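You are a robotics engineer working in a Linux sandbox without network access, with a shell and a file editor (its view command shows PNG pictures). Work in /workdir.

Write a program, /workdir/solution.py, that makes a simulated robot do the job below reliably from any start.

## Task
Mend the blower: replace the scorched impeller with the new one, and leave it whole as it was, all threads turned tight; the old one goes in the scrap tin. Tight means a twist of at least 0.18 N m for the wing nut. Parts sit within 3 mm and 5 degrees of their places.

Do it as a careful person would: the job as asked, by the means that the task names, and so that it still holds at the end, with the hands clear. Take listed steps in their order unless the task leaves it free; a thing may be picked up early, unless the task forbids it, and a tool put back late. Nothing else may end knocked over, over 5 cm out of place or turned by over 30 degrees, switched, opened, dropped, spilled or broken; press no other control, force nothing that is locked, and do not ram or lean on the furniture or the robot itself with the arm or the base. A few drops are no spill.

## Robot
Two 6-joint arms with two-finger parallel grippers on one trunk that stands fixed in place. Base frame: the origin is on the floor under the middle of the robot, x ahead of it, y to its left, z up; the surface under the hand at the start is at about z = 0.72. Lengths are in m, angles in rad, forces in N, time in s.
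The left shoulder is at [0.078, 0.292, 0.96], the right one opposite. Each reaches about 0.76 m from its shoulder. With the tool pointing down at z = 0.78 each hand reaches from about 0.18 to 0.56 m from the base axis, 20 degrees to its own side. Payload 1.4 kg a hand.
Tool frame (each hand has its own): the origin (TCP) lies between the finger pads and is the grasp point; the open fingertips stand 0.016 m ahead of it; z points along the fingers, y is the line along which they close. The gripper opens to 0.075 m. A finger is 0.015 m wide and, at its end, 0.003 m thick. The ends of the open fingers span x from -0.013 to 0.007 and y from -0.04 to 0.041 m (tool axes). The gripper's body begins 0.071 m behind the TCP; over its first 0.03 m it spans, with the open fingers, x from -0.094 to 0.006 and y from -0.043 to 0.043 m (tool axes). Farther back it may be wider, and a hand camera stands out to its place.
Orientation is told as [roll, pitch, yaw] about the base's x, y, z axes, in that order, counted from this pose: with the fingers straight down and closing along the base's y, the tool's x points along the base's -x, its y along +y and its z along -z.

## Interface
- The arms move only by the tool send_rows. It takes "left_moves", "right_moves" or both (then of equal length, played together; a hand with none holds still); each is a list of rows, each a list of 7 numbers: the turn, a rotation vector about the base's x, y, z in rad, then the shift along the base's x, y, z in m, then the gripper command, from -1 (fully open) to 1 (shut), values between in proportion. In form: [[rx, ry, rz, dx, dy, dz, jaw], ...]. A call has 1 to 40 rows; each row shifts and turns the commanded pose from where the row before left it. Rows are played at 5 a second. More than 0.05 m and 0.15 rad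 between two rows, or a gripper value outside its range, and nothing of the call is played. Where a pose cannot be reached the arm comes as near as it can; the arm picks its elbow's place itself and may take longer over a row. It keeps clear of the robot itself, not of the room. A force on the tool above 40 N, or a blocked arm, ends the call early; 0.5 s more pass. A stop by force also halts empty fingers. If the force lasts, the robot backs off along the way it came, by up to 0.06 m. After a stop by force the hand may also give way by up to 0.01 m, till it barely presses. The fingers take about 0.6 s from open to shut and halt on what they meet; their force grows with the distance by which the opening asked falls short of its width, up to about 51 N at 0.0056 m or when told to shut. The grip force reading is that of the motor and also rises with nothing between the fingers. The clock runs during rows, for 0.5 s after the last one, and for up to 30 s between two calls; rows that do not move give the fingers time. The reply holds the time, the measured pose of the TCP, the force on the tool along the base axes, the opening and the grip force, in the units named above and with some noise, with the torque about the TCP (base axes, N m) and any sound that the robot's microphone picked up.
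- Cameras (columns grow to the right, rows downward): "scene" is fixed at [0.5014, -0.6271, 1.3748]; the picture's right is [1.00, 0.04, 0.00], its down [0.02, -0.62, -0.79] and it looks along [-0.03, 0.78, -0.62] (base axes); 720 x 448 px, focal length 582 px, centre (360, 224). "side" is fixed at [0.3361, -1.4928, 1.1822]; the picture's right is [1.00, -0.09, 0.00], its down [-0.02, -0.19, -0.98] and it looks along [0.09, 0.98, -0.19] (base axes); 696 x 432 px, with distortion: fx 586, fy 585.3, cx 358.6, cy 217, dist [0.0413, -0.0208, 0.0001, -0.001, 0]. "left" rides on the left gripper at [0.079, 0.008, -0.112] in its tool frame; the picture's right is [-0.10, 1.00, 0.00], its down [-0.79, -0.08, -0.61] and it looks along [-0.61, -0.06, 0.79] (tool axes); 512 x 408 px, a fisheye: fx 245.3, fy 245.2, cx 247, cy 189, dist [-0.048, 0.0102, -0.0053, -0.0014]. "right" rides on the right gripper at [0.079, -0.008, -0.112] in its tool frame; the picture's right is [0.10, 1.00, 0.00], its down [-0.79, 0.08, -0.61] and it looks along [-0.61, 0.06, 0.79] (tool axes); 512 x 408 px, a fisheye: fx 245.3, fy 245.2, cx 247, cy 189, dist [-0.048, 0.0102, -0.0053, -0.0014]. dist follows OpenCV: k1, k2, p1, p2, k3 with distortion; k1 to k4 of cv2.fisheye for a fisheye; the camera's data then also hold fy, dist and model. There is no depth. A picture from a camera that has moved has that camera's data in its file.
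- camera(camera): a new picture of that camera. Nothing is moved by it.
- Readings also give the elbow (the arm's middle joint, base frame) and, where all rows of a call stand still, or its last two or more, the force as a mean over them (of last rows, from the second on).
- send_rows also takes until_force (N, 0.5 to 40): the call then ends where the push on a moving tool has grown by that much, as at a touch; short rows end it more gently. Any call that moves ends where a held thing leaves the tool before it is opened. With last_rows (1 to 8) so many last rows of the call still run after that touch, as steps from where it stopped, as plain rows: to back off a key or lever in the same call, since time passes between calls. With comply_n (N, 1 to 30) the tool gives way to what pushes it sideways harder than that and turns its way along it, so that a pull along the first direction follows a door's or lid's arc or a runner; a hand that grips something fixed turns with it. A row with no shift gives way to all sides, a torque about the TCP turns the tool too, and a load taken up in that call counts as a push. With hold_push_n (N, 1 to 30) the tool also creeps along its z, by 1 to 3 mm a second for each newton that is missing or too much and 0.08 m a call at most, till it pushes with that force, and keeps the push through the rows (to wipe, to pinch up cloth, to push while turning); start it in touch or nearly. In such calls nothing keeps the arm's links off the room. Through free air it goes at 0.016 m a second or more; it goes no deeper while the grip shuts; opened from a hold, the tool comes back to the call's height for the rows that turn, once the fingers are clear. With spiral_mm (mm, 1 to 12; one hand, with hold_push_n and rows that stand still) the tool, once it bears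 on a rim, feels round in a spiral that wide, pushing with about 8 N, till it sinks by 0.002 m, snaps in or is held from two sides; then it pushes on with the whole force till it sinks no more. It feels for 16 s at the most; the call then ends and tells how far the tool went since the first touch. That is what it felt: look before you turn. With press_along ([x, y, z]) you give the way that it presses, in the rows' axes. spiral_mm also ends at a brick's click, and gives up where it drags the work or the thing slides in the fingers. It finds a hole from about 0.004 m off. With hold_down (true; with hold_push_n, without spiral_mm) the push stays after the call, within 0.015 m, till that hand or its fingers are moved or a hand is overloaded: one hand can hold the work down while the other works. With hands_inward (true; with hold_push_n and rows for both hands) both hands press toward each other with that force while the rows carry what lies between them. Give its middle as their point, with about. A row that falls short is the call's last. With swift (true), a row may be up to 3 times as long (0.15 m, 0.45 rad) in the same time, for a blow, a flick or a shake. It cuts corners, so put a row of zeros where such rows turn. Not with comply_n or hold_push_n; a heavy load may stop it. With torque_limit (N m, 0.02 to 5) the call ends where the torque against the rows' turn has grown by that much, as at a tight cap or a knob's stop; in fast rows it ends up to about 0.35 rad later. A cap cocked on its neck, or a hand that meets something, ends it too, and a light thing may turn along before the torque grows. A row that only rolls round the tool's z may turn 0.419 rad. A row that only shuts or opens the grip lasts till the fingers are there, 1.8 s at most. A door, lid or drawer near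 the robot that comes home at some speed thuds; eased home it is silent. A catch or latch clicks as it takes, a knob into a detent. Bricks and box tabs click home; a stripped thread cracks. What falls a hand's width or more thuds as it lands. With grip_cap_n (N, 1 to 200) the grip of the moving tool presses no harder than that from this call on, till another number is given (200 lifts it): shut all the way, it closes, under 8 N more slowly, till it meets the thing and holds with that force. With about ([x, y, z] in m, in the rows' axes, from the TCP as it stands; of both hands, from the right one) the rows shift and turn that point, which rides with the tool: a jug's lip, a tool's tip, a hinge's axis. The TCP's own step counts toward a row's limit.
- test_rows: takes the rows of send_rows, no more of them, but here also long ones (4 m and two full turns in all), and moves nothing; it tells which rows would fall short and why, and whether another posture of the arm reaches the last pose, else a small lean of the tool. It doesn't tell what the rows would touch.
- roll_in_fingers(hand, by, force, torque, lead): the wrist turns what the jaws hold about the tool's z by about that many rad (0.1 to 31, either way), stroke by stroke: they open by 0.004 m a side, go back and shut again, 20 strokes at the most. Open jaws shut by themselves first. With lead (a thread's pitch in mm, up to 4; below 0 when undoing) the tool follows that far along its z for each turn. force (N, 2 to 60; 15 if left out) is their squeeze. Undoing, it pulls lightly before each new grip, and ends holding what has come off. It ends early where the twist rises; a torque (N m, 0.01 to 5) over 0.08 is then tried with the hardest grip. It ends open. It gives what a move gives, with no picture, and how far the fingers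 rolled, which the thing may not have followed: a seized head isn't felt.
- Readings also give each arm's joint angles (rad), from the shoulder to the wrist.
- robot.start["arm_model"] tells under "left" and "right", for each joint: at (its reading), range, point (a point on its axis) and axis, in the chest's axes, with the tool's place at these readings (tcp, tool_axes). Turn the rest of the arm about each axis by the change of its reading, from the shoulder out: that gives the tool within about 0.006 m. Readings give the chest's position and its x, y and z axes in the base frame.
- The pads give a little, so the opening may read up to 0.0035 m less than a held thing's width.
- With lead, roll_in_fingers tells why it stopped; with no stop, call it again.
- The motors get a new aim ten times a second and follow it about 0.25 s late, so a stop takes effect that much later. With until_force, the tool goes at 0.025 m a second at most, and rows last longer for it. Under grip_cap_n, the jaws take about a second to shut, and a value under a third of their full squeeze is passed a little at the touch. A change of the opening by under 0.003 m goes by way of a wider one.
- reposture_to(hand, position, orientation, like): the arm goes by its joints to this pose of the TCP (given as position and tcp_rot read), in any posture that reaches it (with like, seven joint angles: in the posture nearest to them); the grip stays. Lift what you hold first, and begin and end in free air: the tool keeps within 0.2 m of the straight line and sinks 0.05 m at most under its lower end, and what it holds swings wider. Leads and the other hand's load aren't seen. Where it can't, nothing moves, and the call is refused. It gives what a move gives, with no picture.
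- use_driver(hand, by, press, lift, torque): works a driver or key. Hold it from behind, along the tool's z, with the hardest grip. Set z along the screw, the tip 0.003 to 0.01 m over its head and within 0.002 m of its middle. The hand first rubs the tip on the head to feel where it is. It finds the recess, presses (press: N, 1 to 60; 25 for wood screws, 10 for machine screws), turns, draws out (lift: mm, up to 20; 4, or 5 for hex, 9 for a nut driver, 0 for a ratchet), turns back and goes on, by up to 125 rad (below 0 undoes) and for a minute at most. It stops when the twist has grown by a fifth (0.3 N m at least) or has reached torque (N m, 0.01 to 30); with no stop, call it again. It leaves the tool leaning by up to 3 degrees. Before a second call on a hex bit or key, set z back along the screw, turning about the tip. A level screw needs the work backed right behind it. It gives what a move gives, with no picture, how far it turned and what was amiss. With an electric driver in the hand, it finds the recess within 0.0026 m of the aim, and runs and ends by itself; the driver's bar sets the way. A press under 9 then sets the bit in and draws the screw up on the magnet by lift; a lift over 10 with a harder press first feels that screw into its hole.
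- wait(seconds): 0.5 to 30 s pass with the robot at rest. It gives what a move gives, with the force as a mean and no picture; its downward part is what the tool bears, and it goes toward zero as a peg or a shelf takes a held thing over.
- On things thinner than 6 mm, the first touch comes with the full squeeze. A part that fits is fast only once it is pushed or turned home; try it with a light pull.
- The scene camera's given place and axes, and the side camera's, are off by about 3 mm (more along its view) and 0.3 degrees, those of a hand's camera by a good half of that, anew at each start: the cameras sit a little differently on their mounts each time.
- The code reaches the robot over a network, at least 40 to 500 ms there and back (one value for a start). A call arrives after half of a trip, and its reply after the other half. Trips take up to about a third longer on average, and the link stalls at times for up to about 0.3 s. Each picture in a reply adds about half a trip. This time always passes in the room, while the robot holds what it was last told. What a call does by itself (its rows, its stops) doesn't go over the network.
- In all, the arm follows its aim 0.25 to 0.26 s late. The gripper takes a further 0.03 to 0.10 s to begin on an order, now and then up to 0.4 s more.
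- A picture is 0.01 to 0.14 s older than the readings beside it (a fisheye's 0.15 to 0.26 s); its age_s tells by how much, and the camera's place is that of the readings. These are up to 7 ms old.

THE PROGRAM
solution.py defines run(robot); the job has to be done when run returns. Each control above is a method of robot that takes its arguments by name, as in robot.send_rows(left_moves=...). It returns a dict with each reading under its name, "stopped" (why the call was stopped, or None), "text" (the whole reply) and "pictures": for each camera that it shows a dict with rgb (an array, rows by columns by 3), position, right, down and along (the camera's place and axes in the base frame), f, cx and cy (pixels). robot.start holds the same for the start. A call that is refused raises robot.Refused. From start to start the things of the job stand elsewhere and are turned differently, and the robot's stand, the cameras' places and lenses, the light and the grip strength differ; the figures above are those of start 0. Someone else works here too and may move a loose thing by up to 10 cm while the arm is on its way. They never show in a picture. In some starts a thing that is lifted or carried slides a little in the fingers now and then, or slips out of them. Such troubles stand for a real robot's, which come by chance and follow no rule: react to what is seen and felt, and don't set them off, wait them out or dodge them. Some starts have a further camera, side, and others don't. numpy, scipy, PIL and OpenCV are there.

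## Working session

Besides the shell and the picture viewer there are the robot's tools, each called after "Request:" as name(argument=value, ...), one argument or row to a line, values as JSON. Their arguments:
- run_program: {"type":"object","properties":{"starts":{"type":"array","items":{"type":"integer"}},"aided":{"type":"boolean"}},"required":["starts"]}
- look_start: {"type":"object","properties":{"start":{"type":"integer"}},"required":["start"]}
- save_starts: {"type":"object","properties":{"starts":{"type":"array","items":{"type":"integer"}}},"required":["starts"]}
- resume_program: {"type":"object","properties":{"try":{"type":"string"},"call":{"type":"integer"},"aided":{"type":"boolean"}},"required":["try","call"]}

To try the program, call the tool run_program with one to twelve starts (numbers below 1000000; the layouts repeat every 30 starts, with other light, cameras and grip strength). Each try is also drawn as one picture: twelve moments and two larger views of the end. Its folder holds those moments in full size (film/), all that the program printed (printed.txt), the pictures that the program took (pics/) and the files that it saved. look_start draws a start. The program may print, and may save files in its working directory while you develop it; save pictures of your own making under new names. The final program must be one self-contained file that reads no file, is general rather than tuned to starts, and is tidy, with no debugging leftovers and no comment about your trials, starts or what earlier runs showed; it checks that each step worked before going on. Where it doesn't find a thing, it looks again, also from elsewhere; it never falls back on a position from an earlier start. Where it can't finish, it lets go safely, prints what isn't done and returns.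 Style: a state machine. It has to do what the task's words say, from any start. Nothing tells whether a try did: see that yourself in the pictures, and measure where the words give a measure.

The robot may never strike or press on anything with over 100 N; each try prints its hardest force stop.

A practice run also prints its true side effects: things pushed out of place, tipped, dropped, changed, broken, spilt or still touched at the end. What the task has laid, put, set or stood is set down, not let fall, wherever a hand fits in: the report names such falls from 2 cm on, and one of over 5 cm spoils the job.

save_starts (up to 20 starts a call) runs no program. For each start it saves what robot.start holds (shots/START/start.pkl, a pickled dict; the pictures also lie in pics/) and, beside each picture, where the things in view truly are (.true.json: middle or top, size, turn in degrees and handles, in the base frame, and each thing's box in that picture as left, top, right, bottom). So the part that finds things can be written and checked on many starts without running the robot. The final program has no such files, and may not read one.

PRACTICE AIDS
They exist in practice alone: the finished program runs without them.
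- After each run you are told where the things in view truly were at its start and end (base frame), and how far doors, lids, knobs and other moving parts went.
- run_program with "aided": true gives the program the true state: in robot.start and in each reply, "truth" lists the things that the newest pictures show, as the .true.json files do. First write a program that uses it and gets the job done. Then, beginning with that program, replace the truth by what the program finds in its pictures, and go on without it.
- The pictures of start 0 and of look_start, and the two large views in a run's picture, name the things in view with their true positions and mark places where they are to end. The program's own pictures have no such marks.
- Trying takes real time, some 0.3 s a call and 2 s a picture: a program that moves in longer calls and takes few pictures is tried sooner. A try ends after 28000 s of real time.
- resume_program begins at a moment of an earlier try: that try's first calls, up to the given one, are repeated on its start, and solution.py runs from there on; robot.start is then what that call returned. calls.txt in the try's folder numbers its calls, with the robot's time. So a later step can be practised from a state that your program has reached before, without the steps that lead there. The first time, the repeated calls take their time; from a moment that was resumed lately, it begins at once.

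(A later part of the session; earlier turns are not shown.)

```bash
cd /workdir; cat src/a_geom.py src/b_vision.py
```

```text
from collections import namedtuple
from itertools import product

import cv2
import numpy as np

cv2.setNumThreads(1)
UP = np.array([0.0, 0.0, 1.0])
TOOL_DOWN = np.diag([-1.0, 1.0, -1.0])
TIP = np.array([0.0015, 0, 0.016])


# ---------------------------------------------------------------- rigid motions

def rot(vector):
    return cv2.Rodrigues(np.array(vector, float))[0]


def rotvec(R):
    sine = np.array([R[2, 1] - R[1, 2], R[0, 2] - R[2, 0], R[1, 0] - R[0, 1]]) / 2
    if np.trace(R) > 2.9999:
        return sine
    return cv2.Rodrigues(np.ascontiguousarray(R))[0].ravel()


def orthonormal(R):
    u, _, vt = np.linalg.svd(R)
    return u @ vt


def frame(R, position):
    T = np.eye(4)
    T[:3, :3], T[:3, 3] = R, position
    return T


def shift(x, y, z):
    return frame(np.eye(3), [x, y, z])


def flat(x, y, z, yaw):
    return frame(rot(UP * yaw), [x, y, z])


def inv(T):
    return frame(T[:3, :3].T, -T[:3, :3].T @ T[:3, 3])


def carry(T, points):
    return np.asarray(points, float) @ T[:3, :3].T + T[:3, 3]


def exp6(x):
    return frame(rot(x[:3]), x[3:])


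def log6(T):
    return np.r_[rotvec(T[:3, :3]), T[:3, 3]]


def heading(T):
    return np.arctan2(T[1, 0], T[0, 0])


def towards(angle):
    return np.array([np.cos(angle), np.sin(angle), 0.0])


def slant(T):
    return np.arccos(np.clip(T[2, 2], -1, 1))


def wrap(angle, period=2 * np.pi):
    return (angle + period / 2) % period - period / 2


def norm(v):
    return float(np.linalg.norm(v))


def cross(a, b):
    return a[..., [1, 2, 0]] * b[..., [2, 0, 1]] - a[..., [2, 0, 1]] * b[..., [1, 2, 0]]


def above(T, height):
    return shift(0, 0, height) @ T


def levelled(T):
    return flat(*T[:3, 3], heading(T))


def turned(T, point, angle):
    """A pose turned about the upright line through a point."""
    return flat(*point, angle) @ shift(*-point) @ T


def apart(A, B):
    return norm((A - B)[:2, 3])


def hand_at(point, yaw, lean):
    """The tool's pose with its fingertips at a point; a positive lean lowers the camera's side."""
    R = rot(UP * yaw) @ rot([0, -lean, 0]) @ TOOL_DOWN
    return frame(R, point - R @ TIP)


def tool_yaw(T):
    return np.arctan2(-T[0, 1], T[1, 1])


# ---------------------------------------------------------------- pictures

WOOD = np.array([190, 152, 105], np.float32)
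FINGER = np.array([[6, 0, 17], [6, 3, 17], [-3, 0, 17], [-14, 0, 2], [6, 7, -8],
                   [6, 27, -55], [6, 28, -72], [-53, 0, -50], [6, 0, -72]]) / 1000


def disc(radius):
    return cv2.getStructuringElement(cv2.MORPH_ELLIPSE, (2 * radius + 1,) * 2)


def sample(image, pixels):
    """Image values at pixels (any shape, last axis column and row); zero outside."""
    at = np.asarray(pixels, np.float32)
    grid = at.reshape(len(at), -1, 2)
    values = cv2.remap(image, grid[..., 0], grid[..., 1], cv2.INTER_LINEAR)
    return values.reshape(at.shape[:-1] + image.shape[2:])


def ramp(values, low, high):
    return np.clip((values - low) / (high - low), 0, 1)


def hues(rgb):
    """Red over green and green over blue, as logarithms; shade leaves them much the same."""
    logs = np.log(rgb + 2)
    return logs[..., 0] - logs[..., 1], logs[..., 1] - logs[..., 2]


def colour_gains(rgb):
    """Gains that give the table top, the commonest warm colour, its usual look."""
    red, yellow = hues(cv2.blur(rgb, (5, 5)))
    lit = rgb[..., 0] > 60
    wood = lit & (red + yellow > 0.35) & (red + yellow < 1.1) & (yellow > 0.22) & (red < 0.55)
    if wood.mean() < 0.03:
        return np.ones(3, np.float32)
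    for _ in range(4):
        wood = lit & (np.hypot(red - np.median(red[wood]), yellow - np.median(yellow[wood])) < 0.09)
    return WOOD / np.median(rgb[wood], 0)


def share(rgb, colour):
    """How much each pixel has of a named colour, from 0 to 1."""
    (red, yellow), light = hues(rgb), rgb.mean(-1)
    warmth = red + yellow
    return {
        'wood': lambda: ramp(warmth, 0.36, 0.46) * ramp(red, 0.42, 0.34) * ramp(light, 40, 60),
        'grey': lambda: ramp(warmth, 0.54, 0.26) * ramp(warmth, -0.15, 0),
        'blue': lambda: ramp(warmth, -0.02, -0.2),
        'blue or black': lambda: ramp(warmth, 0.4, 0.25) * np.maximum(ramp(warmth, 0, -0.15), ramp(light, 100, 75)),
        'orange': lambda: ramp(red, 0.35, 0.5) * ramp(yellow - 0.6 * red, 0, 0.1) * ramp(rgb[..., 0], 55, 80),
        'red': lambda: ramp(red, 0.6, 0.8) * ramp(yellow - 0.6 * red, 0, -0.1),
        'brown': lambda: ramp(warmth, 0.2, 0.35) * ramp(red, 0.85, 0.7) * ramp(rgb[..., 0], 115, 85),
    }[colour]()


def contrast(rgb, colour):
    """An image that rises outward across the outline of a thing of that colour."""
    red, green, blue, light = rgb[..., 0], rgb[..., 1], rgb[..., 2], rgb.mean(2)
    return {
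        'dark': lambda: light,
        'light': lambda: -light,
        'blue': lambda: red - blue,
        'grey': lambda: abs(red - blue - 0.12 * light),
        'orange': lambda: 1.5 * green - red,
        'any': lambda: rgb,
    }[colour]()


class Picture:
    """A picture of a hand's fisheye camera; `mask` marks the pixels that show the room."""

    def __init__(self, data, gains=1):
        axes = np.array([data['right'], data['down'], data['along']], float).T
        self.pose = frame(orthonormal(axes), data['position'])
        self.focal = np.array([data['f'], data.get('fy', data['f'])])
        self.centre = np.array([data['cx'], data['cy']]) - 0.5
        self.k = np.array(data['dist'], float)
        self.rgb = np.asarray(data['rgb'], np.float32)[..., :3] * gains
        v, u = np.indices(self.rgb.shape[:2])
        self.mask = np.float32(np.hypot(u - self.centre[0], v - self.centre[1]) < 245)
        self.mask[:3] = self.mask[-3:] = self.mask[:, :3] = self.mask[:, -3:] = 0

    def pixels(self, points):
        """Where points, given in the camera's axes, show."""
        r = np.hypot(points[..., 0], points[..., 1]) + 1e-12
        t = np.minimum(np.arctan2(r, points[..., 2]), 1.4)
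        k, s = self.k, t * t
        scale = t * (1 + s * (k[0] + s * (k[1] + s * (k[2] + s * k[3])))) / r
        return points[..., :2] * scale[..., None] * self.focal + self.centre

    def from_above(self, grid):
        """The colours at a grid of points in the base frame, and which of them are in view."""
        at = self.pixels(carry(inv(self.pose), grid))
        return sample(self.rgb, at), sample(self.mask, at) > 0.99

    def hide(self, corners):
        """Masks a convex body, given by points in the camera's axes."""
        corners = corners[::max(1, len(corners) // 16)]
        between = np.vstack([(s * corners[:, None] + (1 - s) * corners).reshape(-1, 3) for s in (0.25, 0.5)])
        outline = cv2.convexHull(np.round(self.pixels(between)).astype(np.int32))
        cv2.fillConvexPoly(self.mask, outline, 0)
        cv2.polylines(self.mask, [outline], True, 0, 5)

    def hide_gripper(self, mount, width):
        for side in (-1, 1):
            finger = carry(inv(mount), FINGER * [1, side, 1] + [0, side * width / 2, 0])
            self.hide(finger[:5])
            self.hide(finger[3:])
        rail = self.pixels(carry(inv(mount), [[0.006, y, -0.061] for y in np.linspace(-0.08, 0.08, 17)]))
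        body = np.vstack([rail, [[rail[-1, 0], 999], [rail[0, 0], 999]]])
        cv2.fillPoly(self.mask, [np.round(body).astype(np.int32)], 0)


# ---------------------------------------------------------------- shapes

class Box:
    """An upright box about the z axis; a shape without a colour only hides others."""

    solid = True

    def __init__(self, low, high, half_x, half_y, colour=None):
        self.middle, self.half = UP * (low + high) / 2, np.array([half_x, half_y, (high - low) / 2])
        self.colour = colour
        self.corners = self.middle + np.array(list(product((-1, 1), repeat=3))) * self.half

    def outline(self, eye):
        """Points on the silhouette, with its direction there and the way out of the shape."""
        eye, axes, pieces = eye - self.middle, np.eye(3), [np.zeros((3, 0, 3))]
        for a, b, c in ((0, 1, 2), (1, 2, 0), (2, 0, 1)):
            count = int(round(self.half[a] / 0.0015))
            along = ((np.arange(count) + 0.5) / max(count, 1) * 2 - 1)[:, None] * self.half[a] * axes[a]
            for sb, sc in product((-1, 1), repeat=2):
                if count > 2 and (sb * eye[b] > self.half[b]) != (sc * eye[c] > self.half[c]):
                    out = sb * axes[b] + sc * axes[c]
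                    pieces.append(np.broadcast_arrays(self.middle + out * self.half + along, axes[a], out))
        return [np.vstack(part) for part in zip(*pieces)]

    def hides(self, eye, points, grow):
        ray, eye = np.where(abs(points - eye) < 1e-9, 1e-9, points - eye), eye - self.middle
        a, b = (-self.half - grow - eye) / ray, (self.half + grow - eye) / ray
        enter, leave = np.minimum(a, b).max(1), np.maximum(a, b).min(1)
        return (enter < leave) & (enter < 1) & (leave > 0)


def circle(radius, spacing=0.003):
    angles = np.linspace(0, 2 * np.pi, max(16, int(2 * np.pi * radius / spacing)), endpoint=False)
    return np.c_[np.cos(angles), np.sin(angles), 0 * angles]


class Drum:
    """An upright cylinder, used like Box."""

    solid = True

    def __init__(self, low, high, radius, colour=None):
        self.low, self.high, self.radius, self.colour = low, high, radius, colour
        self.corners = np.vstack([circle(0) * radius + z * UP for z in (low, high)])

    def outline(self, eye):
        out = circle(self.radius)
        near = (out @ eye > self.radius)[:, None]
        pieces = [[out * self.radius + np.where(near, self.low, self.high) * UP,
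                   cross(UP, out), out + np.where(near, -1, 1) * UP]]
        distance = norm(eye[:2])
        heights = np.arange(self.low + 0.0015, self.high, 0.003)[:, None]
        for side in (-1, 1) if distance > self.radius else ():
            out = towards(np.arctan2(eye[1], eye[0]) + side * np.arccos(self.radius / distance))
            pieces.append(np.broadcast_arrays(out * self.radius + heights * UP, UP, out))
        return [np.vstack(part) for part in zip(*pieces)]

    def hides(self, eye, points, grow):
        ray = points - eye
        a = (ray[:, :2] ** 2).sum(1) + 1e-12
        b = ray[:, :2] @ eye[:2]
        square = b * b - a * (eye[:2] @ eye[:2] - (self.radius + grow) ** 2)
        root = np.sqrt(np.maximum(square, 0))
        rise = np.where(abs(ray[:, 2]) < 1e-9, 1e-9, ray[:, 2])
        low, high = (self.low - eye[2]) / rise, (self.high + grow - eye[2]) / rise
        enter = np.maximum((-b - root) / a, np.minimum(low, high))
        leave = np.minimum((-b + root) / a, np.maximum(low, high))
        return (square > 0) & (enter < leave) & (enter < 1) & (leave > 0)


class Rim:
    """A level circle that bounds a top face; a negative radius makes it the edge of a hole."""

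    solid = False

    def __init__(self, z, radius, colour):
        self.z, self.radius, self.colour = z, radius, colour
        self.corners = circle(0) * radius + z * UP

    def outline(self, eye):
        out = circle(abs(self.radius))
        return out * self.radius + self.z * UP, cross(UP, out), out

    def hides(self, eye, points, grow):
        return np.zeros(len(points), bool)


class Placed:
    """A shape moved to a pose; a mute one only hides others."""

    def __init__(self, pose, shape, mute=False):
        self.pose, self.back, self.shape, self.solid = pose, inv(pose), shape, shape.solid
        self.colour, self.corners = None if mute else shape.colour, carry(pose, shape.corners)

    def outline(self, eye):
        points, along, out = self.shape.outline(carry(self.back, eye))
        return carry(self.pose, points), along @ self.back[:3, :3], out @ self.back[:3, :3]

    def hides(self, eye, points, grow):
        return self.shape.hides(carry(self.back, eye), carry(self.back, points), grow)


def around(count, radius, *shapes):
    """Copies of the shapes at even angles about the z axis, the first on the x axis."""
    return [Placed(flat(0, 0, 0, 2 * np.pi * k / count) @ shift(radius, 0, 0), shape)
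            for k in range(count) for shape in shapes]


# ---------------------------------------------------------------- finding shapes in pictures

def level_grid(middle, reach, cell):
    """A square of points about a middle; rows run along x and columns along y."""
    steps = np.arange(-round(reach / cell), round(reach / cell) + 1) * cell
    return np.asarray(middle) + np.stack(np.broadcast_arrays(steps[:, None], steps, 0.0), -1)


def shadow(bodies, ray, cell, size):
    """The bodies' shadow, cast along a ray on the plane z = 0, in a square of cells about the origin."""
    image = np.zeros((4 * size, 4 * size), np.uint8)
    for corners in bodies:
        cast = (corners - corners[:, 2:] * ray / ray[2])[:, 1::-1]
        cv2.fillConvexPoly(image, cv2.convexHull(np.round(4 * cast / cell + 2 * size - 0.5).astype(np.int32)), 255)
    return cv2.resize(image, (size, size), interpolation=cv2.INTER_AREA).astype(np.float32) / 255


def matches(picture, bodies, colour, middle, reach, cell, poses):
    """Places within reach of a middle where the bodies' outline holds the colour and its border does not.

    The bodies are tried in each of the poses, which count from the middle.
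    Returns (score, pose) pairs, the best first; a perfect match scores 1.
    """
    ray = middle - picture.pose[:3, 3]
    posed = [[carry(pose, corners) for corners in bodies] for pose in poses]
    every = np.vstack(posed[0])
    extent = (np.linalg.norm(every[:, :2], axis=1) + abs(every[:, 2] * norm(ray[:2]) / ray[2])).max()
    border = max(2, int(0.2 * extent / cell))
    half = int(extent / cell) + border + 2
    grid = level_grid(middle, reach + half * cell, cell)
    rgb, seen = picture.from_above(grid)
    shares, seen = np.float32(share(rgb, colour) * seen), np.float32(seen)
    scores = []
    for shapes in posed:
        inside = shadow(shapes, ray, cell, 2 * half + 1)
        outside = cv2.dilate(inside, disc(border + 1)) - cv2.dilate(inside, disc(1))
        means = [cv2.matchTemplate(shares, kernel, cv2.TM_CCORR)
                 / np.maximum(cv2.matchTemplate(seen, kernel, cv2.TM_CCORR), least * kernel.sum())
                 for kernel, least in ((inside, 0.75), (outside, 0.3))]
        scores.append(means[0] - means[1])
    best, which, found = np.max(scores, 0), np.argmax(scores, 0), []
    for _ in range(3):
        row, column = np.unravel_index(best.argmax(), best.shape)
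        found.append((float(best[row, column]), shift(*grid[row + half, column + half]) @ poses[which[row, column]]))
        cv2.circle(best, (int(column), int(row)), max(3, half // 2), -1, -1)
    return found


class EdgeFit:
    """Fits the pose of a set of shapes, in the camera's axes, to their outlines in a picture."""

    def __init__(self, picture, shapes):
        self.picture, self.shapes = picture, shapes
        self.images = {colour: contrast(picture.rgb, colour) for colour in {s.colour for s in shapes} if colour}

    def edges(self, T):
        """Points on the outlines, with their pixels, outward normals and colours."""
        eye = inv(T)[:3, 3]
        pieces = [(*s.outline(eye), s) for s in self.shapes if s.colour]
        owners = np.array([p[3] for p in pieces for _ in p[0]])
        colours, solid = np.array([s.colour for s in owners]), np.array([s.solid for s in owners])
        points, along, out = (np.vstack([p[i] for p in pieces]) for i in range(3))
        free = np.ones(len(points), bool)
        for shape in self.shapes:
            alike = solid & (colours == shape.colour)
            ends = points + (points - eye) * np.where(alike, 2, -0.02)[:, None]
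            free &= (owners == shape) | ~shape.hides(eye, ends, 0.0015)
        at, ahead, beside = [self.picture.pixels(carry(T, points + d * 1e-4)) for d in (0, along, out)]
        normal = (ahead - at)[:, ::-1] * [1, -1]
        normal /= np.linalg.norm(normal, axis=1, keepdims=True) + 1e-12
        normal *= np.sign((normal * (beside - at)).sum(1, keepdims=True))
        return points[free], at[free], normal[free], colours[free]

    def slopes(self, T, points):
        at = self.picture.pixels(carry(T, points))
        moved = [self.picture.pixels(carry(T @ exp6(d), points)) for d in np.eye(6) * 1e-5]
        return at, (np.stack(moved, -1) - at[..., None]) / 1e-5

    def search(self, image, at, normal, reach):
        """Offset and strength of the steepest rise along each normal."""
        steps = np.arange(-reach - 1.5, reach + 1.51, 0.5)
        line = at[:, None] + steps[None, :, None] * normal[:, None]
        side = (normal[:, ::-1] * [-1, 1])[:, None]
        values = sum(sample(image, line + k * side) for k in (-1, 0, 1)) / 3
        rise = values[:, 4:] - values[:, :-4]
        if rise.ndim == 3:
            rise = np.linalg.norm(rise, axis=2)
        best, rows = np.clip(rise.argmax(1), 1, rise.shape[1] - 2), np.arange(len(at))
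        a, b, c = rise[rows, best - 1], rise[rows, best], rise[rows, best + 1]
        offset = steps[best + 2] + 0.25 * np.clip((a - c) / np.minimum(a - 2 * b + c, -1e-6), -2, 2)
        free = sample(self.picture.mask, at + offset[:, None] * normal) > 0.99
        return offset, b * (free & (b >= a) & (b >= c))

    def refine(self, T, expected, weight, reaches=(5, 3, 2, 2)):
        """Returns the pose, its information matrix, and how many edge points fit of those in view."""
        for reach in reaches:
            points, at, normal, colours = self.edges(T)
            seen = sample(self.picture.mask, at) > 0.99 if len(at) else np.zeros(0, bool)
            if seen.sum() < 5:
                return Fit(T, np.zeros((6, 6)), 0, 1)
            points, at, normal, colours = points[seen], at[seen], normal[seen], colours[seen]
            offset, strength = np.zeros((2, len(at)))
            for colour in set(colours):
                own = colours == colour
                offset[own], strength[own] = self.search(self.images[colour], at[own], normal[own], reach)
            found, trust = at + offset[:, None] * normal, ramp(strength, 6, 26)
            for cut in (1.5 * reach, reach, 0.6 * reach):
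                at, slope = self.slopes(T, points)
                miss, A = ((found - at) * normal).sum(1), np.einsum('ni,nij->nj', normal, slope)
                w = trust * np.clip(1 - (miss / cut) ** 2, 0, 1) ** 2
                information = A.T @ (A * w[:, None])
                pull = A.T @ (w * miss) - weight @ log6(inv(expected) @ T)
                T = T @ exp6(np.linalg.solve(information + weight, pull))
        return Fit(T, information, (trust * (abs(miss) < 0.8)).sum(), len(at))

    def guesses(self, T, weight, reach, turn):
        """Rough poses, from sliding, turning and zooming the outline over the picture."""
        points, at, normal, colours = self.edges(T)
        rows, columns = self.picture.mask.shape
        inside = np.flatnonzero((abs(at - [columns / 2, rows / 2]) < [columns / 2, rows / 2]).all(1))
        if len(inside) < 6:
            return []
        some = inside[::max(1, len(inside) // 100)]
        points, at, normal, colours = points[some], at[some], normal[some].astype(np.float32), colours[some]
        fields, pad = {}, reach + 100
        for colour in set(colours):
            image = cv2.GaussianBlur(np.atleast_3d(self.images[colour]).mean(2), (0, 0), 1.5)
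            slope = np.dstack([cv2.Sobel(image, -1, 1, 0), cv2.Sobel(image, -1, 0, 1)]) / 8
            slope *= self.picture.mask[..., None] / (np.linalg.norm(slope, axis=2, keepdims=True) + 4)
            fields[colour] = np.pad(slope, ((pad, pad), (pad, pad), (0, 0)))
        middle, found = at.mean(0), []
        for angle, zoom in product(np.arange(-turn, turn + 0.01, 0.025), np.linspace(0.94, 1.06, 5)):
            moved = (at - middle) @ (zoom * rot(UP * angle)[:2, :2]).T + middle
            votes = 0
            for (u, v), n, colour in zip(np.round(moved).astype(int) + pad, normal, colours):
                rise = fields[colour][v - reach:v + reach + 1:2, u - reach:u + reach + 1:2] @ n
                votes = votes + (abs(rise) if colour == 'any' else np.maximum(rise, 0)) ** 3
            row, column = np.unravel_index(votes.argmax(), votes.shape)
            found.append((votes.max(), moved + [2 * column - reach, 2 * row - reach]))
        poses = []
        for _, moved in sorted(found, key=lambda f: -f[0])[:3]:
            X = T
            for _ in range(4):
                at, slope = self.slopes(X, points)
                A = slope.reshape(-1, 6)
                pull = A.T @ (moved - at).ravel() / len(at) - weight @ log6(inv(T) @ X)
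                X = X @ exp6(np.linalg.solve(A.T @ A / len(at) + weight, pull))
            poses.append(X)
        return poses

    def fit(self, expected, spread, reach=30, turn=0.075):
        """The best fit about an expected pose whose covariance is `spread`."""
        weight = np.linalg.inv(spread)
        best = self.refine(expected, expected, weight)
        if reach and best.good < 0.75 * best.seen:
            tries = [self.refine(T, expected, weight) for T in self.guesses(expected, weight, reach, turn)]
            best = max([best] + tries, key=lambda fit: fit.good)
        return best


Fit = namedtuple('Fit', 'pose information good seen')
```

```bash
cd /workdir; cat src/c_arm.py
```

```text
# ---------------------------------------------------------------- an arm's kinematics and their errors

JOINTS = [0, 1, 3, 4, 5, 6]


class Chain:
    """The six moving joints of one arm, as its motors see them."""

    def __init__(self, start, hand):
        model = start['arm_model'][hand]
        chest = frame(np.array(start['chest axes']).T, start['chest position'])
        self.zero = np.array(model['at'])[JOINTS]
        self.limits = np.array(model['range'])[JOINTS].T
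        self.points = carry(chest, model['point'])[JOINTS]
        axes = np.array(model['axis'])[JOINTS] @ chest[:3, :3].T
        self.axes = axes / np.linalg.norm(axes, axis=1, keepdims=True)
        self.tool = frame(orthonormal(chest[:3, :3] @ np.array(model['tool_axes']).T), carry(chest, model['tcp']))

    def links(self, q):
        """The tool's pose, and each joint's axis and a point on it."""
        R, p, axes, points = np.eye(3), np.zeros(3), [], []
        for axis, point, angle in zip(self.axes, self.points, q - self.zero):
            axes.append(R @ axis)
            points.append(R @ point + p)
            R = R @ rot(axis * angle)
            p = points[-1] - R @ point
        return frame(R, p) @ self.tool, np.array(axes), np.array(points)

    def pose(self, q):
        return self.links(q)[0]

    def jacobian(self, q):
        T, axes, points = self.links(q)
        return T, np.vstack([axes.T, cross(axes, T[:3, 3] - points).T])

    def solve(self, goal, q):
        """Joint angles for a pose, from a seed; None if there are none nearby."""
        for _ in range(30):
            T, J = self.jacobian(q)
            miss = np.r_[rotvec(goal[:3, :3] @ T[:3, :3].T), goal[:3, 3] - T[:3, 3]]
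            if abs(miss).max() < 1e-5:
                return q
            step = np.linalg.solve(J.T @ J + 1e-6 * np.eye(6), J.T @ miss)
            q = q + step * min(1, 0.4 / abs(step).max())
        return None

    def loads(self, q):
        """Rough gravity torques at the joints."""
        T, axes, points = self.links(q)
        centres = np.array([points[1:3].mean(0), points[2:4].mean(0), points[3:5].mean(0), points[5],
                            carry(T, [-0.035, 0, -0.1])])
        weights = -9.8 * np.array([1.2, 1.0, 0.45, 0.4, 0.9]) * (np.arange(5) + 2 > np.arange(6)[:, None])
        levers = np.einsum('jm,jmk->jk', weights, centres[None] - points[:, None])
        return (cross(levers, UP) * axes).sum(1)


class Calibration:
    """A Kalman filter for where an arm truly is, fed by its camera's views of the blower.

    Its state: joint offsets, sag under load, play (which fades as the arm moves on), the
    camera's seat on the hand, and the blower's pose.
    """

    OFFSET, SAG, PLAY, SEAT, BLOWER = (slice(6 * i, 6 * i + 6) for i in range(5))
    PLAY_SPREAD = np.array([2, 2, 2, 4, 5, 5]) / 1000

    def __init__(self, chain, mount):
        self.chain, self.mount = chain, mount
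        self.state = np.zeros(30)
        self.spread = np.diag(np.r_[[0.025] * 6, 0, 0.002, 0.003, 0.012, 0.02, 0.02, self.PLAY_SPREAD,
                                    [0.003] * 3, 0.0012, 0.0012, 0.002, np.zeros(6)] ** 2)
        self.origin, self.seen_from = np.eye(4), chain.zero

    def place_blower(self, pose, distance, angle):
        self.origin = pose
        self.state[self.BLOWER] = self.spread[self.BLOWER] = self.spread[:, self.BLOWER] = 0
        self.spread[self.BLOWER, self.BLOWER] = np.diag(np.r_[1e-4, 1e-4, angle, distance, distance, 1e-3] ** 2)

    @property
    def blower(self):
        return self.origin @ exp6(self.state[self.BLOWER])

    @property
    def seat(self):
        return self.mount @ exp6(self.state[self.SEAT])

    def kept(self, q):
        return np.exp(-abs(q - self.seen_from).max() / 0.6)

    def bend(self, q):
        """True joint angles less those read."""
        x = self.state
        return x[self.OFFSET] + x[self.SAG] * self.chain.loads(q) + x[self.PLAY] * self.kept(q)

    def move_to(self, q):
        kept = 0.9 * self.kept(q)
        self.state[self.PLAY] *= kept
        self.spread[self.PLAY] *= kept
        self.spread[:, self.PLAY] *= kept
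        self.spread[self.PLAY, self.PLAY] += np.diag((1 - kept ** 2) * self.PLAY_SPREAD ** 2)
        self.spread[self.BLOWER, self.BLOWER] += np.diag([0, 0, 5e-4, 5e-5, 5e-5, 0]) ** 2
        self.seen_from = q

    def tool(self, state):
        """The tool in the blower's axes."""
        q = self.seen_from
        true = q + state[self.OFFSET] + state[self.SAG] * self.chain.loads(q) + state[self.PLAY]
        return inv(self.origin @ exp6(state[self.BLOWER])) @ self.chain.pose(true)

    def view(self, state):
        """The blower in the camera's axes."""
        return inv(self.tool(state) @ self.mount @ exp6(state[self.SEAT]))

    def observe(self, fitter, reach):
        """Fits the blower's edges and, if enough of them fit, takes the result in."""
        expected = self.view(self.state)
        J = np.array([log6(inv(expected) @ self.view(self.state + d)) for d in np.eye(30) * 1e-5]).T / 1e-5
        spread = J @ self.spread @ J.T + np.eye(6) * 1e-8
        T, information, good, seen = fitter.fit(expected, spread, reach)
        if good < max(20, 0.4 * seen):
            return False
        weight = np.linalg.inv(spread)
        gain = self.spread @ J.T @ weight
        for _ in range(3):
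            self.state = self.state + gain @ log6(inv(self.view(self.state)) @ T)
        self.spread = self.spread - gain @ (spread - np.linalg.inv(information + weight)) @ gain.T
        return True

    def feel(self, point, height):
        """Takes in that a point of the tool touches the blower at this height."""
        now, *moved = [carry(self.tool(self.state + d), point)[2] for d in np.eye(31, 30, -1) * 1e-5]
        slope = (np.array(moved) - now) / 1e-5
        gain = self.spread @ slope / (slope @ self.spread @ slope + 0.0003 ** 2)
        self.state = self.state + gain * (height - now)
        self.spread = self.spread - np.outer(gain, slope @ self.spread)


# ---------------------------------------------------------------- moving an arm

class Trouble(Exception):
    """A step did not work."""


class Link:
    """The robot, with its newest readings."""

    def __init__(self, robot):
        self.robot, self.readings = robot, robot.start
        self.gains = colour_gains(np.float32(robot.start['pictures']['left']['rgb']))
        self.heard = ''

    def call(self, name, **arguments):
        try:
            reply = getattr(self.robot, name)(**arguments)
        except self.robot.Refused as refusal:
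            raise Trouble(f'the robot refused: {refusal}') from None
        if 'left_position' in reply:
            self.readings = reply
        self.heard += str(reply.get('heard', ''))
        return reply

    def picture(self, camera):
        return Picture(self.call('camera', camera=camera)['pictures'][camera], self.gains)


def jaw_for(width):
    return float(np.clip(1 - 2 * width / 0.075, -1, 1))


def easing(steps):
    """Shares of a way of so many full steps, slowing down toward its end."""
    shares = np.cumsum([1.0] * max(1, int(np.ceil(steps - 0.6))) + [0.45, 0.15])
    return shares / shares[-1]


class Arm:
    """Moves one arm through true poses.

    Friction lets each joint trail its command by `bias + way * drag`, where way is the
    direction of its last motion; both are learnt from free moves and added to the commands.
    """

    def __init__(self, link, hand):
        self.link, self.hand = link, hand
        start = link.robot.start
        self.chain = Chain(start, hand)
        self.base = self.chain.points[0] * [1, 1, 0]
        self.calibration = Calibration(self.chain, inv(self.read_pose()) @ Picture(start['pictures'][hand]).pose)
        self.trail = np.c_[[0, 1, -3, 1, 0, 0], [4, 11, 7, 5, 4, 5]] / 1000
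        self.doubt = np.tile(np.eye(2) * 0.002 ** 2, (6, 1, 1))
        self.jaw = jaw_for(self.read('width'))
        self.start_over()

    def start_over(self):
        self.command, self.commanded, self.goal = self.read_pose(), self.joints(), self.pose()
        self.way = np.zeros(6)

    def read(self, name):
        return self.link.readings[f'{self.hand}_{name}']

    def read_pose(self):
        roll, pitch, yaw = self.read('tcp_rot')
        return frame(rot(UP * yaw) @ rot([0, pitch, 0]) @ rot([roll, 0, 0]) @ TOOL_DOWN, self.read('position'))

    def joints(self):
        coarse = np.array(self.read('joint angles'))[JOINTS]
        fine = self.chain.solve(self.read_pose(), coarse)
        return coarse if fine is None else fine

    def pose(self):
        q = self.joints()
        return self.chain.pose(q + self.calibration.bend(q))

    def miss(self):
        return self.pose()[:3, 3] - self.goal[:3, 3]

    def bearing(self, point):
        return np.arctan2(point[1] - self.base[1], point[0] - self.base[0])

    def roll(self, pose):
        return wrap(tool_yaw(pose) - self.bearing(pose[:3, 3]))

    def posture(self, pose):
        """True joint angles for a pose, with the elbow up; None if there are none."""
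        side = self.chain.axes[0, 2]
        seed = [side * self.bearing(pose[:3, 3]), 0.3, 1.3, 1.4, np.pi / 2, -side * self.roll(pose)]
        return self.chain.solve(pose, np.array(seed))

    def readings_at(self, true):
        """The joint readings that go with true angles; None if the joints cannot go there."""
        if true is None:
            return None
        q = true - self.calibration.bend(true - self.calibration.bend(true))
        low, high = self.chain.limits
        return q if (q > low + 0.015).all() and (q < high - 0.015).all() and q[2] > 0.36 else None

    def reaches(self, pose, margin=0.006):
        farther = shift(*towards(self.bearing(pose[:3, 3])) * margin) @ pose
        return self.readings_at(self.posture(farther)) is not None and abs(self.roll(pose)) < 1.8

    def nearest(self, pose):
        """The pose, drawn back toward the shoulder till it is in reach."""
        back = -towards(self.bearing(pose[:3, 3]))
        poses = (shift(*back * way) @ pose for way in np.arange(0, 0.3, 0.005))
        return next((pose for pose in poses if self.reaches(pose, 0.003)), pose)

    def look(self):
        """A picture whose pose is the camera's true one, as far as that is known."""
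        picture = self.link.picture(self.hand)
        self.calibration.move_to(self.joints())
        picture.hide_gripper(self.calibration.seat, self.read('width'))
        picture.pose = self.camera()
        return picture

    def camera(self):
        return self.pose() @ self.calibration.seat

    def aim_at(self, pose):
        q = self.readings_at(self.posture(pose))
        if q is None:
            raise Trouble(f'a pose is out of the {self.hand} arm\'s reach')
        return q

    def follow(self, steps, learn=False, **options):
        """Plays poses; a number among them is a jaw opening, taken up while the tool stands still."""
        aims = [self.aim_at(step) if np.ndim(step) else None for step in steps]
        rows, resting, travel = [], self.joints(), np.zeros(6)
        bias, drag = self.trail.T
        for step, q in zip(steps, aims):
            if q is None:
                self.jaw = jaw_for(step)
                rows.append([0.0] * 6 + [self.jaw])
                continue
            moves = abs(q - resting) > 0.0007
            self.way = np.where(moves, np.sign(q - resting), self.way)
            travel, resting = travel + abs(q - resting) * moves, np.where(moves, q, resting)
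            slack = np.clip(self.commanded - resting - bias, -drag, drag)
            self.commanded = resting + bias + np.where(travel > 0, self.way * drag, slack)
            rows += self.rows_to(self.chain.pose(self.commanded), options.get('swift'))
            self.goal = step
        stopped = self.send(rows, **options)
        if learn:
            self.learn(travel)
        return stopped

    def send(self, rows, **options):
        """Sends rows; returns whether the torque limit, if there is one, has ended them."""
        for first in range(0, len(rows), 40):
            reply = self.link.call('send_rows', **{f'{self.hand}_moves': rows[first:first + 40]}, **options)
            fault = reply['stopped'] or next((key for key in reply if 'out of reach' in key), None)
            if fault:
                self.start_over()
                if 'torque_limit' in options and 'torque' in fault:
                    return True
                raise Trouble(f'the {self.hand} arm was stopped: {fault}')
        return False

    def rows_to(self, command, swift=False):
        """Rows from the last command to this one, rounded as the robot rounds them."""
        spin, way = rotvec(command[:3, :3] @ self.command[:3, :3].T), command[:3, 3] - self.command[:3, 3]
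        parts = int(max(norm(way) / 0.049, norm(spin) / 0.148) / (3 if swift else 1)) + 1
        row = np.round(np.r_[spin, way] / parts, 4)
        self.command = frame(rot(row[:3] * parts) @ self.command[:3, :3], self.command[:3, 3] + row[3:] * parts)
        return [row.tolist() + [self.jaw]] * parts

    def learn(self, travel):
        trailing = self.commanded - self.joints()
        for i in np.flatnonzero(travel > 0.02):
            self.doubt[i] += np.diag([0.0007, 0.0003]) ** 2
            h = np.array([1, self.way[i]])
            gain = self.doubt[i] @ h / (h @ self.doubt[i] @ h + 0.003 ** 2)
            self.trail[i] += gain * np.clip(trailing[i] - h @ self.trail[i], -0.01, 0.01)
            self.doubt[i] -= np.outer(gain, h @ self.doubt[i])
        self.trail[:, 1] = np.clip(self.trail[:, 1], 0.001, 0.03)

    def glide(self, start, goal, step):
        """Poses on a straight line, turning the way that the joints allow."""
        first, last = self.posture(start), self.posture(goal)
        if first is None or last is None:
            raise Trouble(f'a pose is out of the {self.hand} arm\'s reach')
        way = goal[:3, 3] - start[:3, 3]
        turn = max(abs(last - first)[3:].max(), norm(rotvec(goal[:3, :3] @ start[:3, :3].T)))
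        return [frame(self.chain.pose(first + s * (last - first))[:3, :3], start[:3, 3] + s * way)
                for s in easing(max(norm(way) / step, turn / 0.13))]

    def go(self, *goals, step=0.035, learn=True, **options):
        """Straight moves through the goals, which may include jaw openings."""
        steps, here = [], self.pose()
        for goal in goals:
            if np.ndim(goal):
                steps, here = steps + self.glide(here, goal, step), goal
            else:
                steps.append(goal)
        self.follow(steps + [here], learn, **options)

    def travel(self, goal, height):
        """Goes to a goal; unless that is close by, with the fingertips at this height or more on the way."""
        here, way = self.pose(), []
        if apart(here, goal) > 0.03 or abs(self.roll(here) - self.roll(goal)) > 0.5:
            rises = [(pose, height - carry(pose, TIP)[2]) for pose in (here, goal)]
            way = [self.nearest(above(pose, rise)) for pose, rise in rises if rise > 0.003]
        self.go(*way, goal)

    def settle(self, goal, within=0.0007, tries=5):
        """Small corrections in free air, till the tool is at the goal."""
        q, self.goal = self.aim_at(goal), goal
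        levers = np.maximum(np.linalg.norm(self.chain.jacobian(q)[1][3:], axis=0), 0.1)
        for _ in range(tries):
            if norm(self.miss()) < within:
                break
            short = q - self.joints()
            moves, way = abs(short) * levers > 0.4 * within, np.sign(short)
            onward = self.commanded + np.clip(short, -0.015, 0.015) + way * 0.0005
            back = q + self.trail[:, 0] + way * self.trail[:, 1] * 0.7
            self.commanded = np.where(moves, np.where(way == self.way, onward, back), self.commanded)
            self.way = np.where(moves, way, self.way)
            self.send(self.rows_to(self.chain.pose(self.commanded)) + [[0.0] * 6 + [self.jaw]])

    def descend(self, goal, depth=0.014):
        """Feels down to a goal and past it; returns how far above it the tool met something, or None."""
        level = self.pose()[2, 3] - goal[2, 3]
        height, lag = level, 0.0
        while level > -depth:
            step = 0.003 if lag > 0.002 else np.clip(level + 0.003, 0.004, 0.012)
            level, before = level - step, height
            self.go(above(goal, level), step=0.006, learn=False)
            height = self.pose()[2, 3] - goal[2, 3]
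            lag = height - level
            if lag > 0.015 or (lag > 0.003 and before - height < 0.4 * step):
                return height
        return None
```

```bash
cd /workdir; cat src/d_things.py src/e_table.py
```

```text
# ---------------------------------------------------------------- the things of the job

TABLE = 0.72
STUD, STUD_TOP, FREE_NUT, PITCH = 0.072, 0.084, 0.082, 0.001

Grip = namedtuple('Grip', 'turn height ledge width opening')
Grip.__doc__ = """The hand's yaw and the fingertips' height on a part, the height of a face that they can feel
for (or None), the part's width there and the opening to come with."""


class Thing:
    """What a thing looks like: shapes to fit, and bodies that show in its colour from afar."""

    def __init__(self, name, shapes, colour, period, bodies=None):
        self.name, self.shapes, self.colour, self.period = name, shapes, colour, period
        self.bodies = bodies or [shape.corners for shape in shapes if shape.colour]
        self.corners = np.vstack([shape.corners for shape in shapes])
        self.half = abs(self.corners).max(0)
        self.state, self.pose = 'loose', None

    def alike(self, pose):
        """The poses that look the same as this one, which is the first."""
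        return [pose @ flat(0, 0, 0, turn) for turn in np.arange(0, 6.28, self.period)]


class Part(Thing):
    """A thing that is handled.

    Its pose counts from the blower while it is 'fitted', from the camera while it is 'held',
    and from the base while it is 'loose'.
    """

    def __init__(self, name, shapes, colour, period, home, grip, bodies=None):
        super().__init__(name, shapes, colour, period, bodies)
        self.home, self.grip = home, grip
        self.state, self.pose, self.spot = 'fitted', home, None


def make_blower():
    base, block = Box(0, 0.008, 0.105, 0.062, 'dark'), Box(0.007, 0.0435, 0.0852, 0.0453, 'blue')
    outlet = Placed(shift(0, -0.017, 0), Box(0.04, 0.068, 0.03, 0.013))
    shapes = [base, block, Drum(0.04, 0.069, 0.041), Rim(0.07, 0.0422, 'light'), Rim(0.07, -0.036, 'light'),
              *around(2, 0, Placed(flat(0, 0.07, 0, np.pi / 2), outlet)),
              *around(2, STUD, Drum(0.04, 0.069, 0.007), Rim(0.07, 0.0078, 'light'), Drum(0.07, STUD_TOP, 0.002))]
    return Thing('blower', shapes, 'blue or black', np.pi, [base.corners, Box(0, 0.074, 0.085, 0.044).corners])


def make_tin():
    return Thing('scrap tin', [Box(0, 0.035, 0.075, 0.06, 'orange')], 'red', np.pi)


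def make_nut(side):
    shapes = [Drum(0, 0.009, 0.007), Box(0.004, 0.018, 0.017, 0.002)]
    tops = [Rim(0.009, 0.007, None).corners]
    for x, edge in product((-1, 1), ([(0.006, 0.009), (0.012, 0.018)], [(0.012, 0.018), (0.016, 0.018)])):
        tops.append(np.array([[x * r, y, z] for r, z in edge for y in (-0.0015, 0.0015)]))
    return Part('wing nut', shapes, 'grey', np.pi, shift(side * STUD, 0, 0.076),
                Grip(0, 0.0022, 0, 0.013, 0.034), tops)


def make_guard():
    strap, top = Box(0, 0.002, 0.084, 0.011, 'any'), Rim(0.021, 0.029, 'grey')
    shapes = [strap, Drum(0, 0.021, 0.029, 'any'), top, *around(2, STUD, Rim(0.002, -0.003, 'any'))]
    bodies = [top.corners] + [end.corners for end in around(2, 0.057, Box(0, 0.002, 0.027, 0.011))]
    return Part('finger guard', shapes, 'grey', np.pi, shift(0, 0, 0.074),
                Grip(np.pi / 2, 0.0045, 0.002, 0.0577, 0.075), bodies)


def make_cover():
    shapes = [Box(0.0005, 0.0035, 0.0855, 0.0442, 'blue'), Drum(0.004, 0.018, 0.026),
              *around(2, STUD, Rim(0.004, -0.003, 'any'))]
    return Part('fan cover', shapes, 'blue', np.pi, shift(0, 0, 0.07),
                Grip(np.pi / 2, 0.006, 0.004, 0.0514, 0.072))


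def make_impeller(name, colour, edge):
    shapes = [Drum(0, 0.003, 0.032, edge), Drum(0.003, 0.039, 0.0075, edge), Rim(0.039, 0.0075, 'light'),
              *around(8, 0.0195, Box(0.003, 0.018, 0.012, 0.0012, edge), Box(0.0175, 0.0185, 0.01, 0.0012, 'light'))]
    return Part(name, shapes, colour, np.pi / 4, shift(0, 0, 0.047), Grip(0, 0.027, None, 0.0142, 0.04))


def search(picture, thing, middle, reach):
    """Where the thing may stand within reach of a middle, level with it: (score, pose), the best first."""
    size, found = max(thing.half[:2]), []
    turns = [flat(0, 0, 0, yaw) for yaw in np.arange(0, thing.period - 0.01, np.pi / 12)]
    for _, rough in matches(picture, thing.bodies, thing.colour, middle, reach, size / 16, turns):
        turns = [flat(0, 0, 0, heading(rough) + yaw) for yaw in np.linspace(-0.24, 0.24, 9)]
        found.append(matches(picture, thing.bodies, thing.colour, rough[:3, 3], size / 2, size / 36, turns)[0])
    return sorted(found, key=lambda match: -match[0])


def doubt(tilt, yaw, place, height):
    return np.diag(np.array([tilt, tilt, yaw, place, place, height]) ** 2)


# ---------------------------------------------------------------- room on the table

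def plan_view(points):
    """Points as complex numbers x + iy."""
    return points[..., 0] + 1j * points[..., 1]


def clearance(thing, pose, places):
    """How far places are from a thing's footprint."""
    local = (places - plan_view(pose[:3, 3])) * np.exp(-1j * heading(pose))
    return np.hypot(np.maximum(abs(local.real) - thing.half[0], 0), np.maximum(abs(local.imag) - thing.half[1], 0))


class Table:
    """A map of the bare table top, and of the wide stretches that are not: tall things and the void."""

    CELL = 0.005
    HAND = np.array([0, 0.04, -0.1, -0.05, 0.05j, -0.05j])

    def __init__(self, pictures):
        grid = level_grid([0.42, 0.25, TABLE], 0.55, self.CELL)
        self.places, bare = plan_view(grid), np.zeros(grid.shape[:2], np.uint8)
        for picture in pictures:
            rgb, seen = picture.from_above(grid)
            bare |= seen & (share(rgb, 'wood') > 0.5)
        bare = cv2.morphologyEx(bare, cv2.MORPH_OPEN, disc(1))
        wide = cv2.morphologyEx(1 - bare, cv2.MORPH_OPEN, disc(int(0.08 / self.CELL)))
        self.room, self.air = (cv2.distanceTransform(free, cv2.DIST_L2, 5) * self.CELL for free in (bare, 1 - wide))

    def least(self, distances, places):
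        """The least of a map's values along the last axis of the places."""
        cells = (places - self.places[0, 0]) / self.CELL
        return sample(distances, np.stack([cells.imag, cells.real], -1)).min(-1)

    def hand_room(self, places, yaws, blower):
        """How well a hand that reaches down to these places keeps clear of tall things."""
        hand = places[:, None] + np.exp(1j * yaws)[:, None] * self.HAND
        return (np.minimum(self.least(self.air, hand[:, :2]), 0.05)
                + np.minimum(clearance(blower, blower.pose, hand).min(1), 0.03))

    def spot_for(self, part, base, blower, taken):
        """The best pose to set a part down in, clear of the (thing, pose) pairs that are taken."""
        places = self.places[::2, ::2][self.room[::2, ::2] > 0.01]
        places = places[(abs(abs(places - plan_view(base)) - 0.36) < 0.13) & (places.real > 0.22)]
        if not len(places):
            raise Trouble('there is no bare table in sight')
        rolls = np.tile([0, -0.4, 0.4, -0.8, 0.8, -1.2, 1.2], len(places))
        places = np.repeat(places, 7)
        yaws = np.angle(places - plan_view(base)) + rolls
        outline = np.add.outer(np.linspace(-1, 1, 9) * part.half[0], np.linspace(-1j, 1j, 5) * max(part.half[1], 0.02))
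        covered = places[:, None] + np.exp(1j * (yaws - part.grip.turn))[:, None] * outline.ravel()
        room = np.min([self.least(self.room, covered)]
                      + [clearance(thing, pose, covered).min(1) for thing, pose in taken], 0)
        start = plan_view(blower.pose[:3, 3])
        way = start + np.outer(places - start, np.linspace(0.3, 1, 8))
        score = (3 * np.minimum(room, 0.03) + 2 * self.hand_room(places, yaws, blower)
                 + np.minimum(self.least(self.air, way), 0.04) - 0.03 * abs(places - start) - 0.006 * abs(rolls))
        best = np.argmax(score - (room < 0.006))
        if room[best] < 0.006:
            raise Trouble(f'there is no room for the {part.name}')
        return flat(places[best].real, places[best].imag, TABLE, yaws[best] - part.grip.turn)
```

```bash
cd /workdir; cat src/f_eyes.py
```

```text
# ---------------------------------------------------------------- keeping track of the things

TRAVEL = TABLE + 0.112


class Eyes:
    """Finds and follows the things with the working hand's camera."""

    def __init__(self, arm):
        self.arm, self.calibration = arm, arm.calibration
        self.blower, self.tin, self.table = make_blower(), make_tin(), None
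        self.nuts, self.guard, self.cover = [make_nut(1), make_nut(-1)], make_guard(), make_cover()
        self.old = make_impeller('scorched impeller', 'brown', 'any')
        self.new = make_impeller('new impeller', 'orange', 'orange')
        self.new.state, self.new.pose = 'loose', None
        self.parts = [self.cover, self.guard, *self.nuts, self.old, self.new]
        self.aside = -0.17

    def held(self):
        return next((part for part in self.parts if part.state == 'held'), None)

    def where(self, thing):
        """A thing's pose in the base frame."""
        if thing.state == 'fitted':
            return self.blower.pose @ thing.pose
        return self.arm.camera() @ thing.pose if thing.state == 'held' else thing.pose

    def look(self):
        """A picture; a part in the hand is measured in it and then masked."""
        picture, part = self.arm.look(), self.held()
        if part:
            fit = EdgeFit(picture, part.shapes).fit(part.pose, doubt(0.03, 0.04, 0.002, 0.002), 16)
            if fit.good > max(20, 0.3 * fit.seen):
                part.pose = fit.pose
            for shape in part.shapes:
                picture.hide(carry(part.pose, shape.corners))
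        return picture

    def see_blower(self, picture=None, reach=30):
        """Corrects the arm's calibration by a view of the blower; returns whether it was seen."""
        picture = picture or self.look()
        shapes = self.blower.shapes + [Placed(part.pose, shape, mute=part is not self.cover)
                                       for part in self.parts if part.state == 'fitted' for shape in part.shapes]
        seen = self.calibration.observe(EdgeFit(picture, shapes), reach)
        picture.pose, self.blower.pose = self.arm.camera(), self.calibration.blower
        return seen

    def hover(self, point, height, roll=0.0, lean=0.2):
        pose = hand_at([*point[:2], TABLE + height], self.arm.bearing(point) + roll, lean)
        return self.arm.nearest(shift(*-0.02 * towards(self.arm.bearing(point))) @ pose)

    def sweep(self):
        """Pictures of the whole table from above, from other places than the last time."""
        pictures = []
        for bearing in np.radians([-25, -45, -5, 15, 40, 65]) + self.aside:
            point = self.arm.base + 0.25 * towards(bearing) + (TABLE + 0.27) * UP
            self.arm.travel(hand_at(point, bearing, 0.28 - 0.12 * bearing), TRAVEL + 0.03)
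            pictures.append(self.look())
            if self.blower.pose is not None and abs(self.arm.bearing(self.blower.pose[:3, 3]) - bearing) < 0.6:
                self.see_blower(pictures[-1])
        self.aside = 0 if self.aside else -0.17
        return pictures

    def sightings(self, picture, thing, middle, reach):
        """Poses of a thing near a middle that its colour and its edges bear out, as (score, pose)."""
        found = []
        for score, pose in search(picture, thing, middle, reach):
            if thing in self.nuts:
                others = [other for other in self.parts if other is not thing and other.state == 'loose']
                if score > 0.6 and all(other.pose is None or clearance(other, other.pose, plan_view(pose[:3, 3])) > 0.004
                                       for other in others):
                    found.append((score, pose))
            elif score > 0.4:
                spread = doubt(0.08 if thing.period < 1 else 0.03, 0.1, 0.005, 0.004)
                fit = EdgeFit(picture, thing.shapes).fit(inv(picture.pose) @ pose, spread, 10, 0.05)
                if fit.good > max(15, 0.33 * fit.seen):
                    found.append((score * fit.good / fit.seen, picture.pose @ fit.pose))
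        return sorted(found, key=lambda match: -match[0])

    def candidates(self, pictures, thing, farthest, level=0.0):
        """Where the thing may stand, anywhere on the table, the likeliest first."""
        found = []
        for picture, distance in product(pictures, np.arange(0.3, farthest, 0.15)):
            ahead = towards(np.arctan2(picture.pose[1, 2], picture.pose[0, 2]))
            found += self.sightings(picture, thing, self.arm.base + distance * ahead + (TABLE + level) * UP, 0.15)
        poses = [pose for _, pose in sorted(found, key=lambda match: -match[0])
                 if apart(pose, shift(*self.arm.base)) < farthest]
        return [pose for i, pose in enumerate(poses) if all(apart(pose, other) > 0.05 for other in poses[:i])]

    def find_blower(self):
        """Finds the blower and calibrates the arm by views of it from several sides."""
        for pose in self.candidates(self.sweep(), self.blower, 0.62)[:3]:
            if self.blower.pose is not None and np.cos(heading(pose) - heading(self.blower.pose)) < 0:
                pose = pose @ flat(0, 0, 0, np.pi)
            self.calibration.place_blower(flat(*pose[:2, 3], TABLE, heading(pose)), 0.015, 0.1)
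            seen = 0
            for view in ((0.2, 0, 0.1), (0.16, 0, 0.3), (0.13, -1.3, 0.2), (0.13, 1.3, 0.2), (0.12, 0, 0)):
                self.arm.go(self.hover(self.calibration.blower[:3, 3], *view))
                seen += self.see_blower(reach=60 if seen < 2 else 30)
                if not seen:
                    break
            if seen >= 3:
                return
        raise Trouble('the blower was not found')

    def find(self, thing):
        """Measures a thing from where the hand is; returns how far it is from where it was taken to be."""
        before, picture = self.where(thing), self.look()
        if thing.state == 'fitted':
            self.see_blower(picture)
            return apart(self.where(thing), before)
        for reach in (0.02, 0.13):
            for _, pose in self.sightings(picture, thing, before[:3, 3], reach):
                thing.pose = max(thing.alike(pose), key=lambda pose: np.cos(heading(pose) - heading(before)))
                return apart(thing.pose, before)
        raise Trouble(f'the {thing.name} is not where it was')

    def survey(self):
        """Maps the table, and finds the tin and the loose parts that are still needed."""
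        pictures = self.sweep()
        self.table = Table(pictures)
        for thing, farthest in ((self.tin, 0.85), (self.new, 0.7)):
            if thing.state == 'loose':
                thing.pose = next(iter(self.candidates(pictures, thing, farthest)), None)
                if thing.pose is None:
                    raise Trouble(f'the {thing.name} was not found')
        for part in self.parts:
            part.spot = None
        for part in (self.cover, self.guard, *self.nuts):
            if part.state == 'fitted':
                self.spot_for(part)

    def spot_for(self, part):
        """The place on the table that is kept for a part."""
        if part.spot is None:
            others = [other for other in self.parts if other is not part]
            taken = [(other, other.pose) for other in others if other.state == 'loose']
            taken += [(other, other.spot) for other in others if other.spot is not None]
            part.spot = self.table.spot_for(part, self.arm.base, self.blower, taken + [(self.blower, self.blower.pose)])
        return part.spot
```

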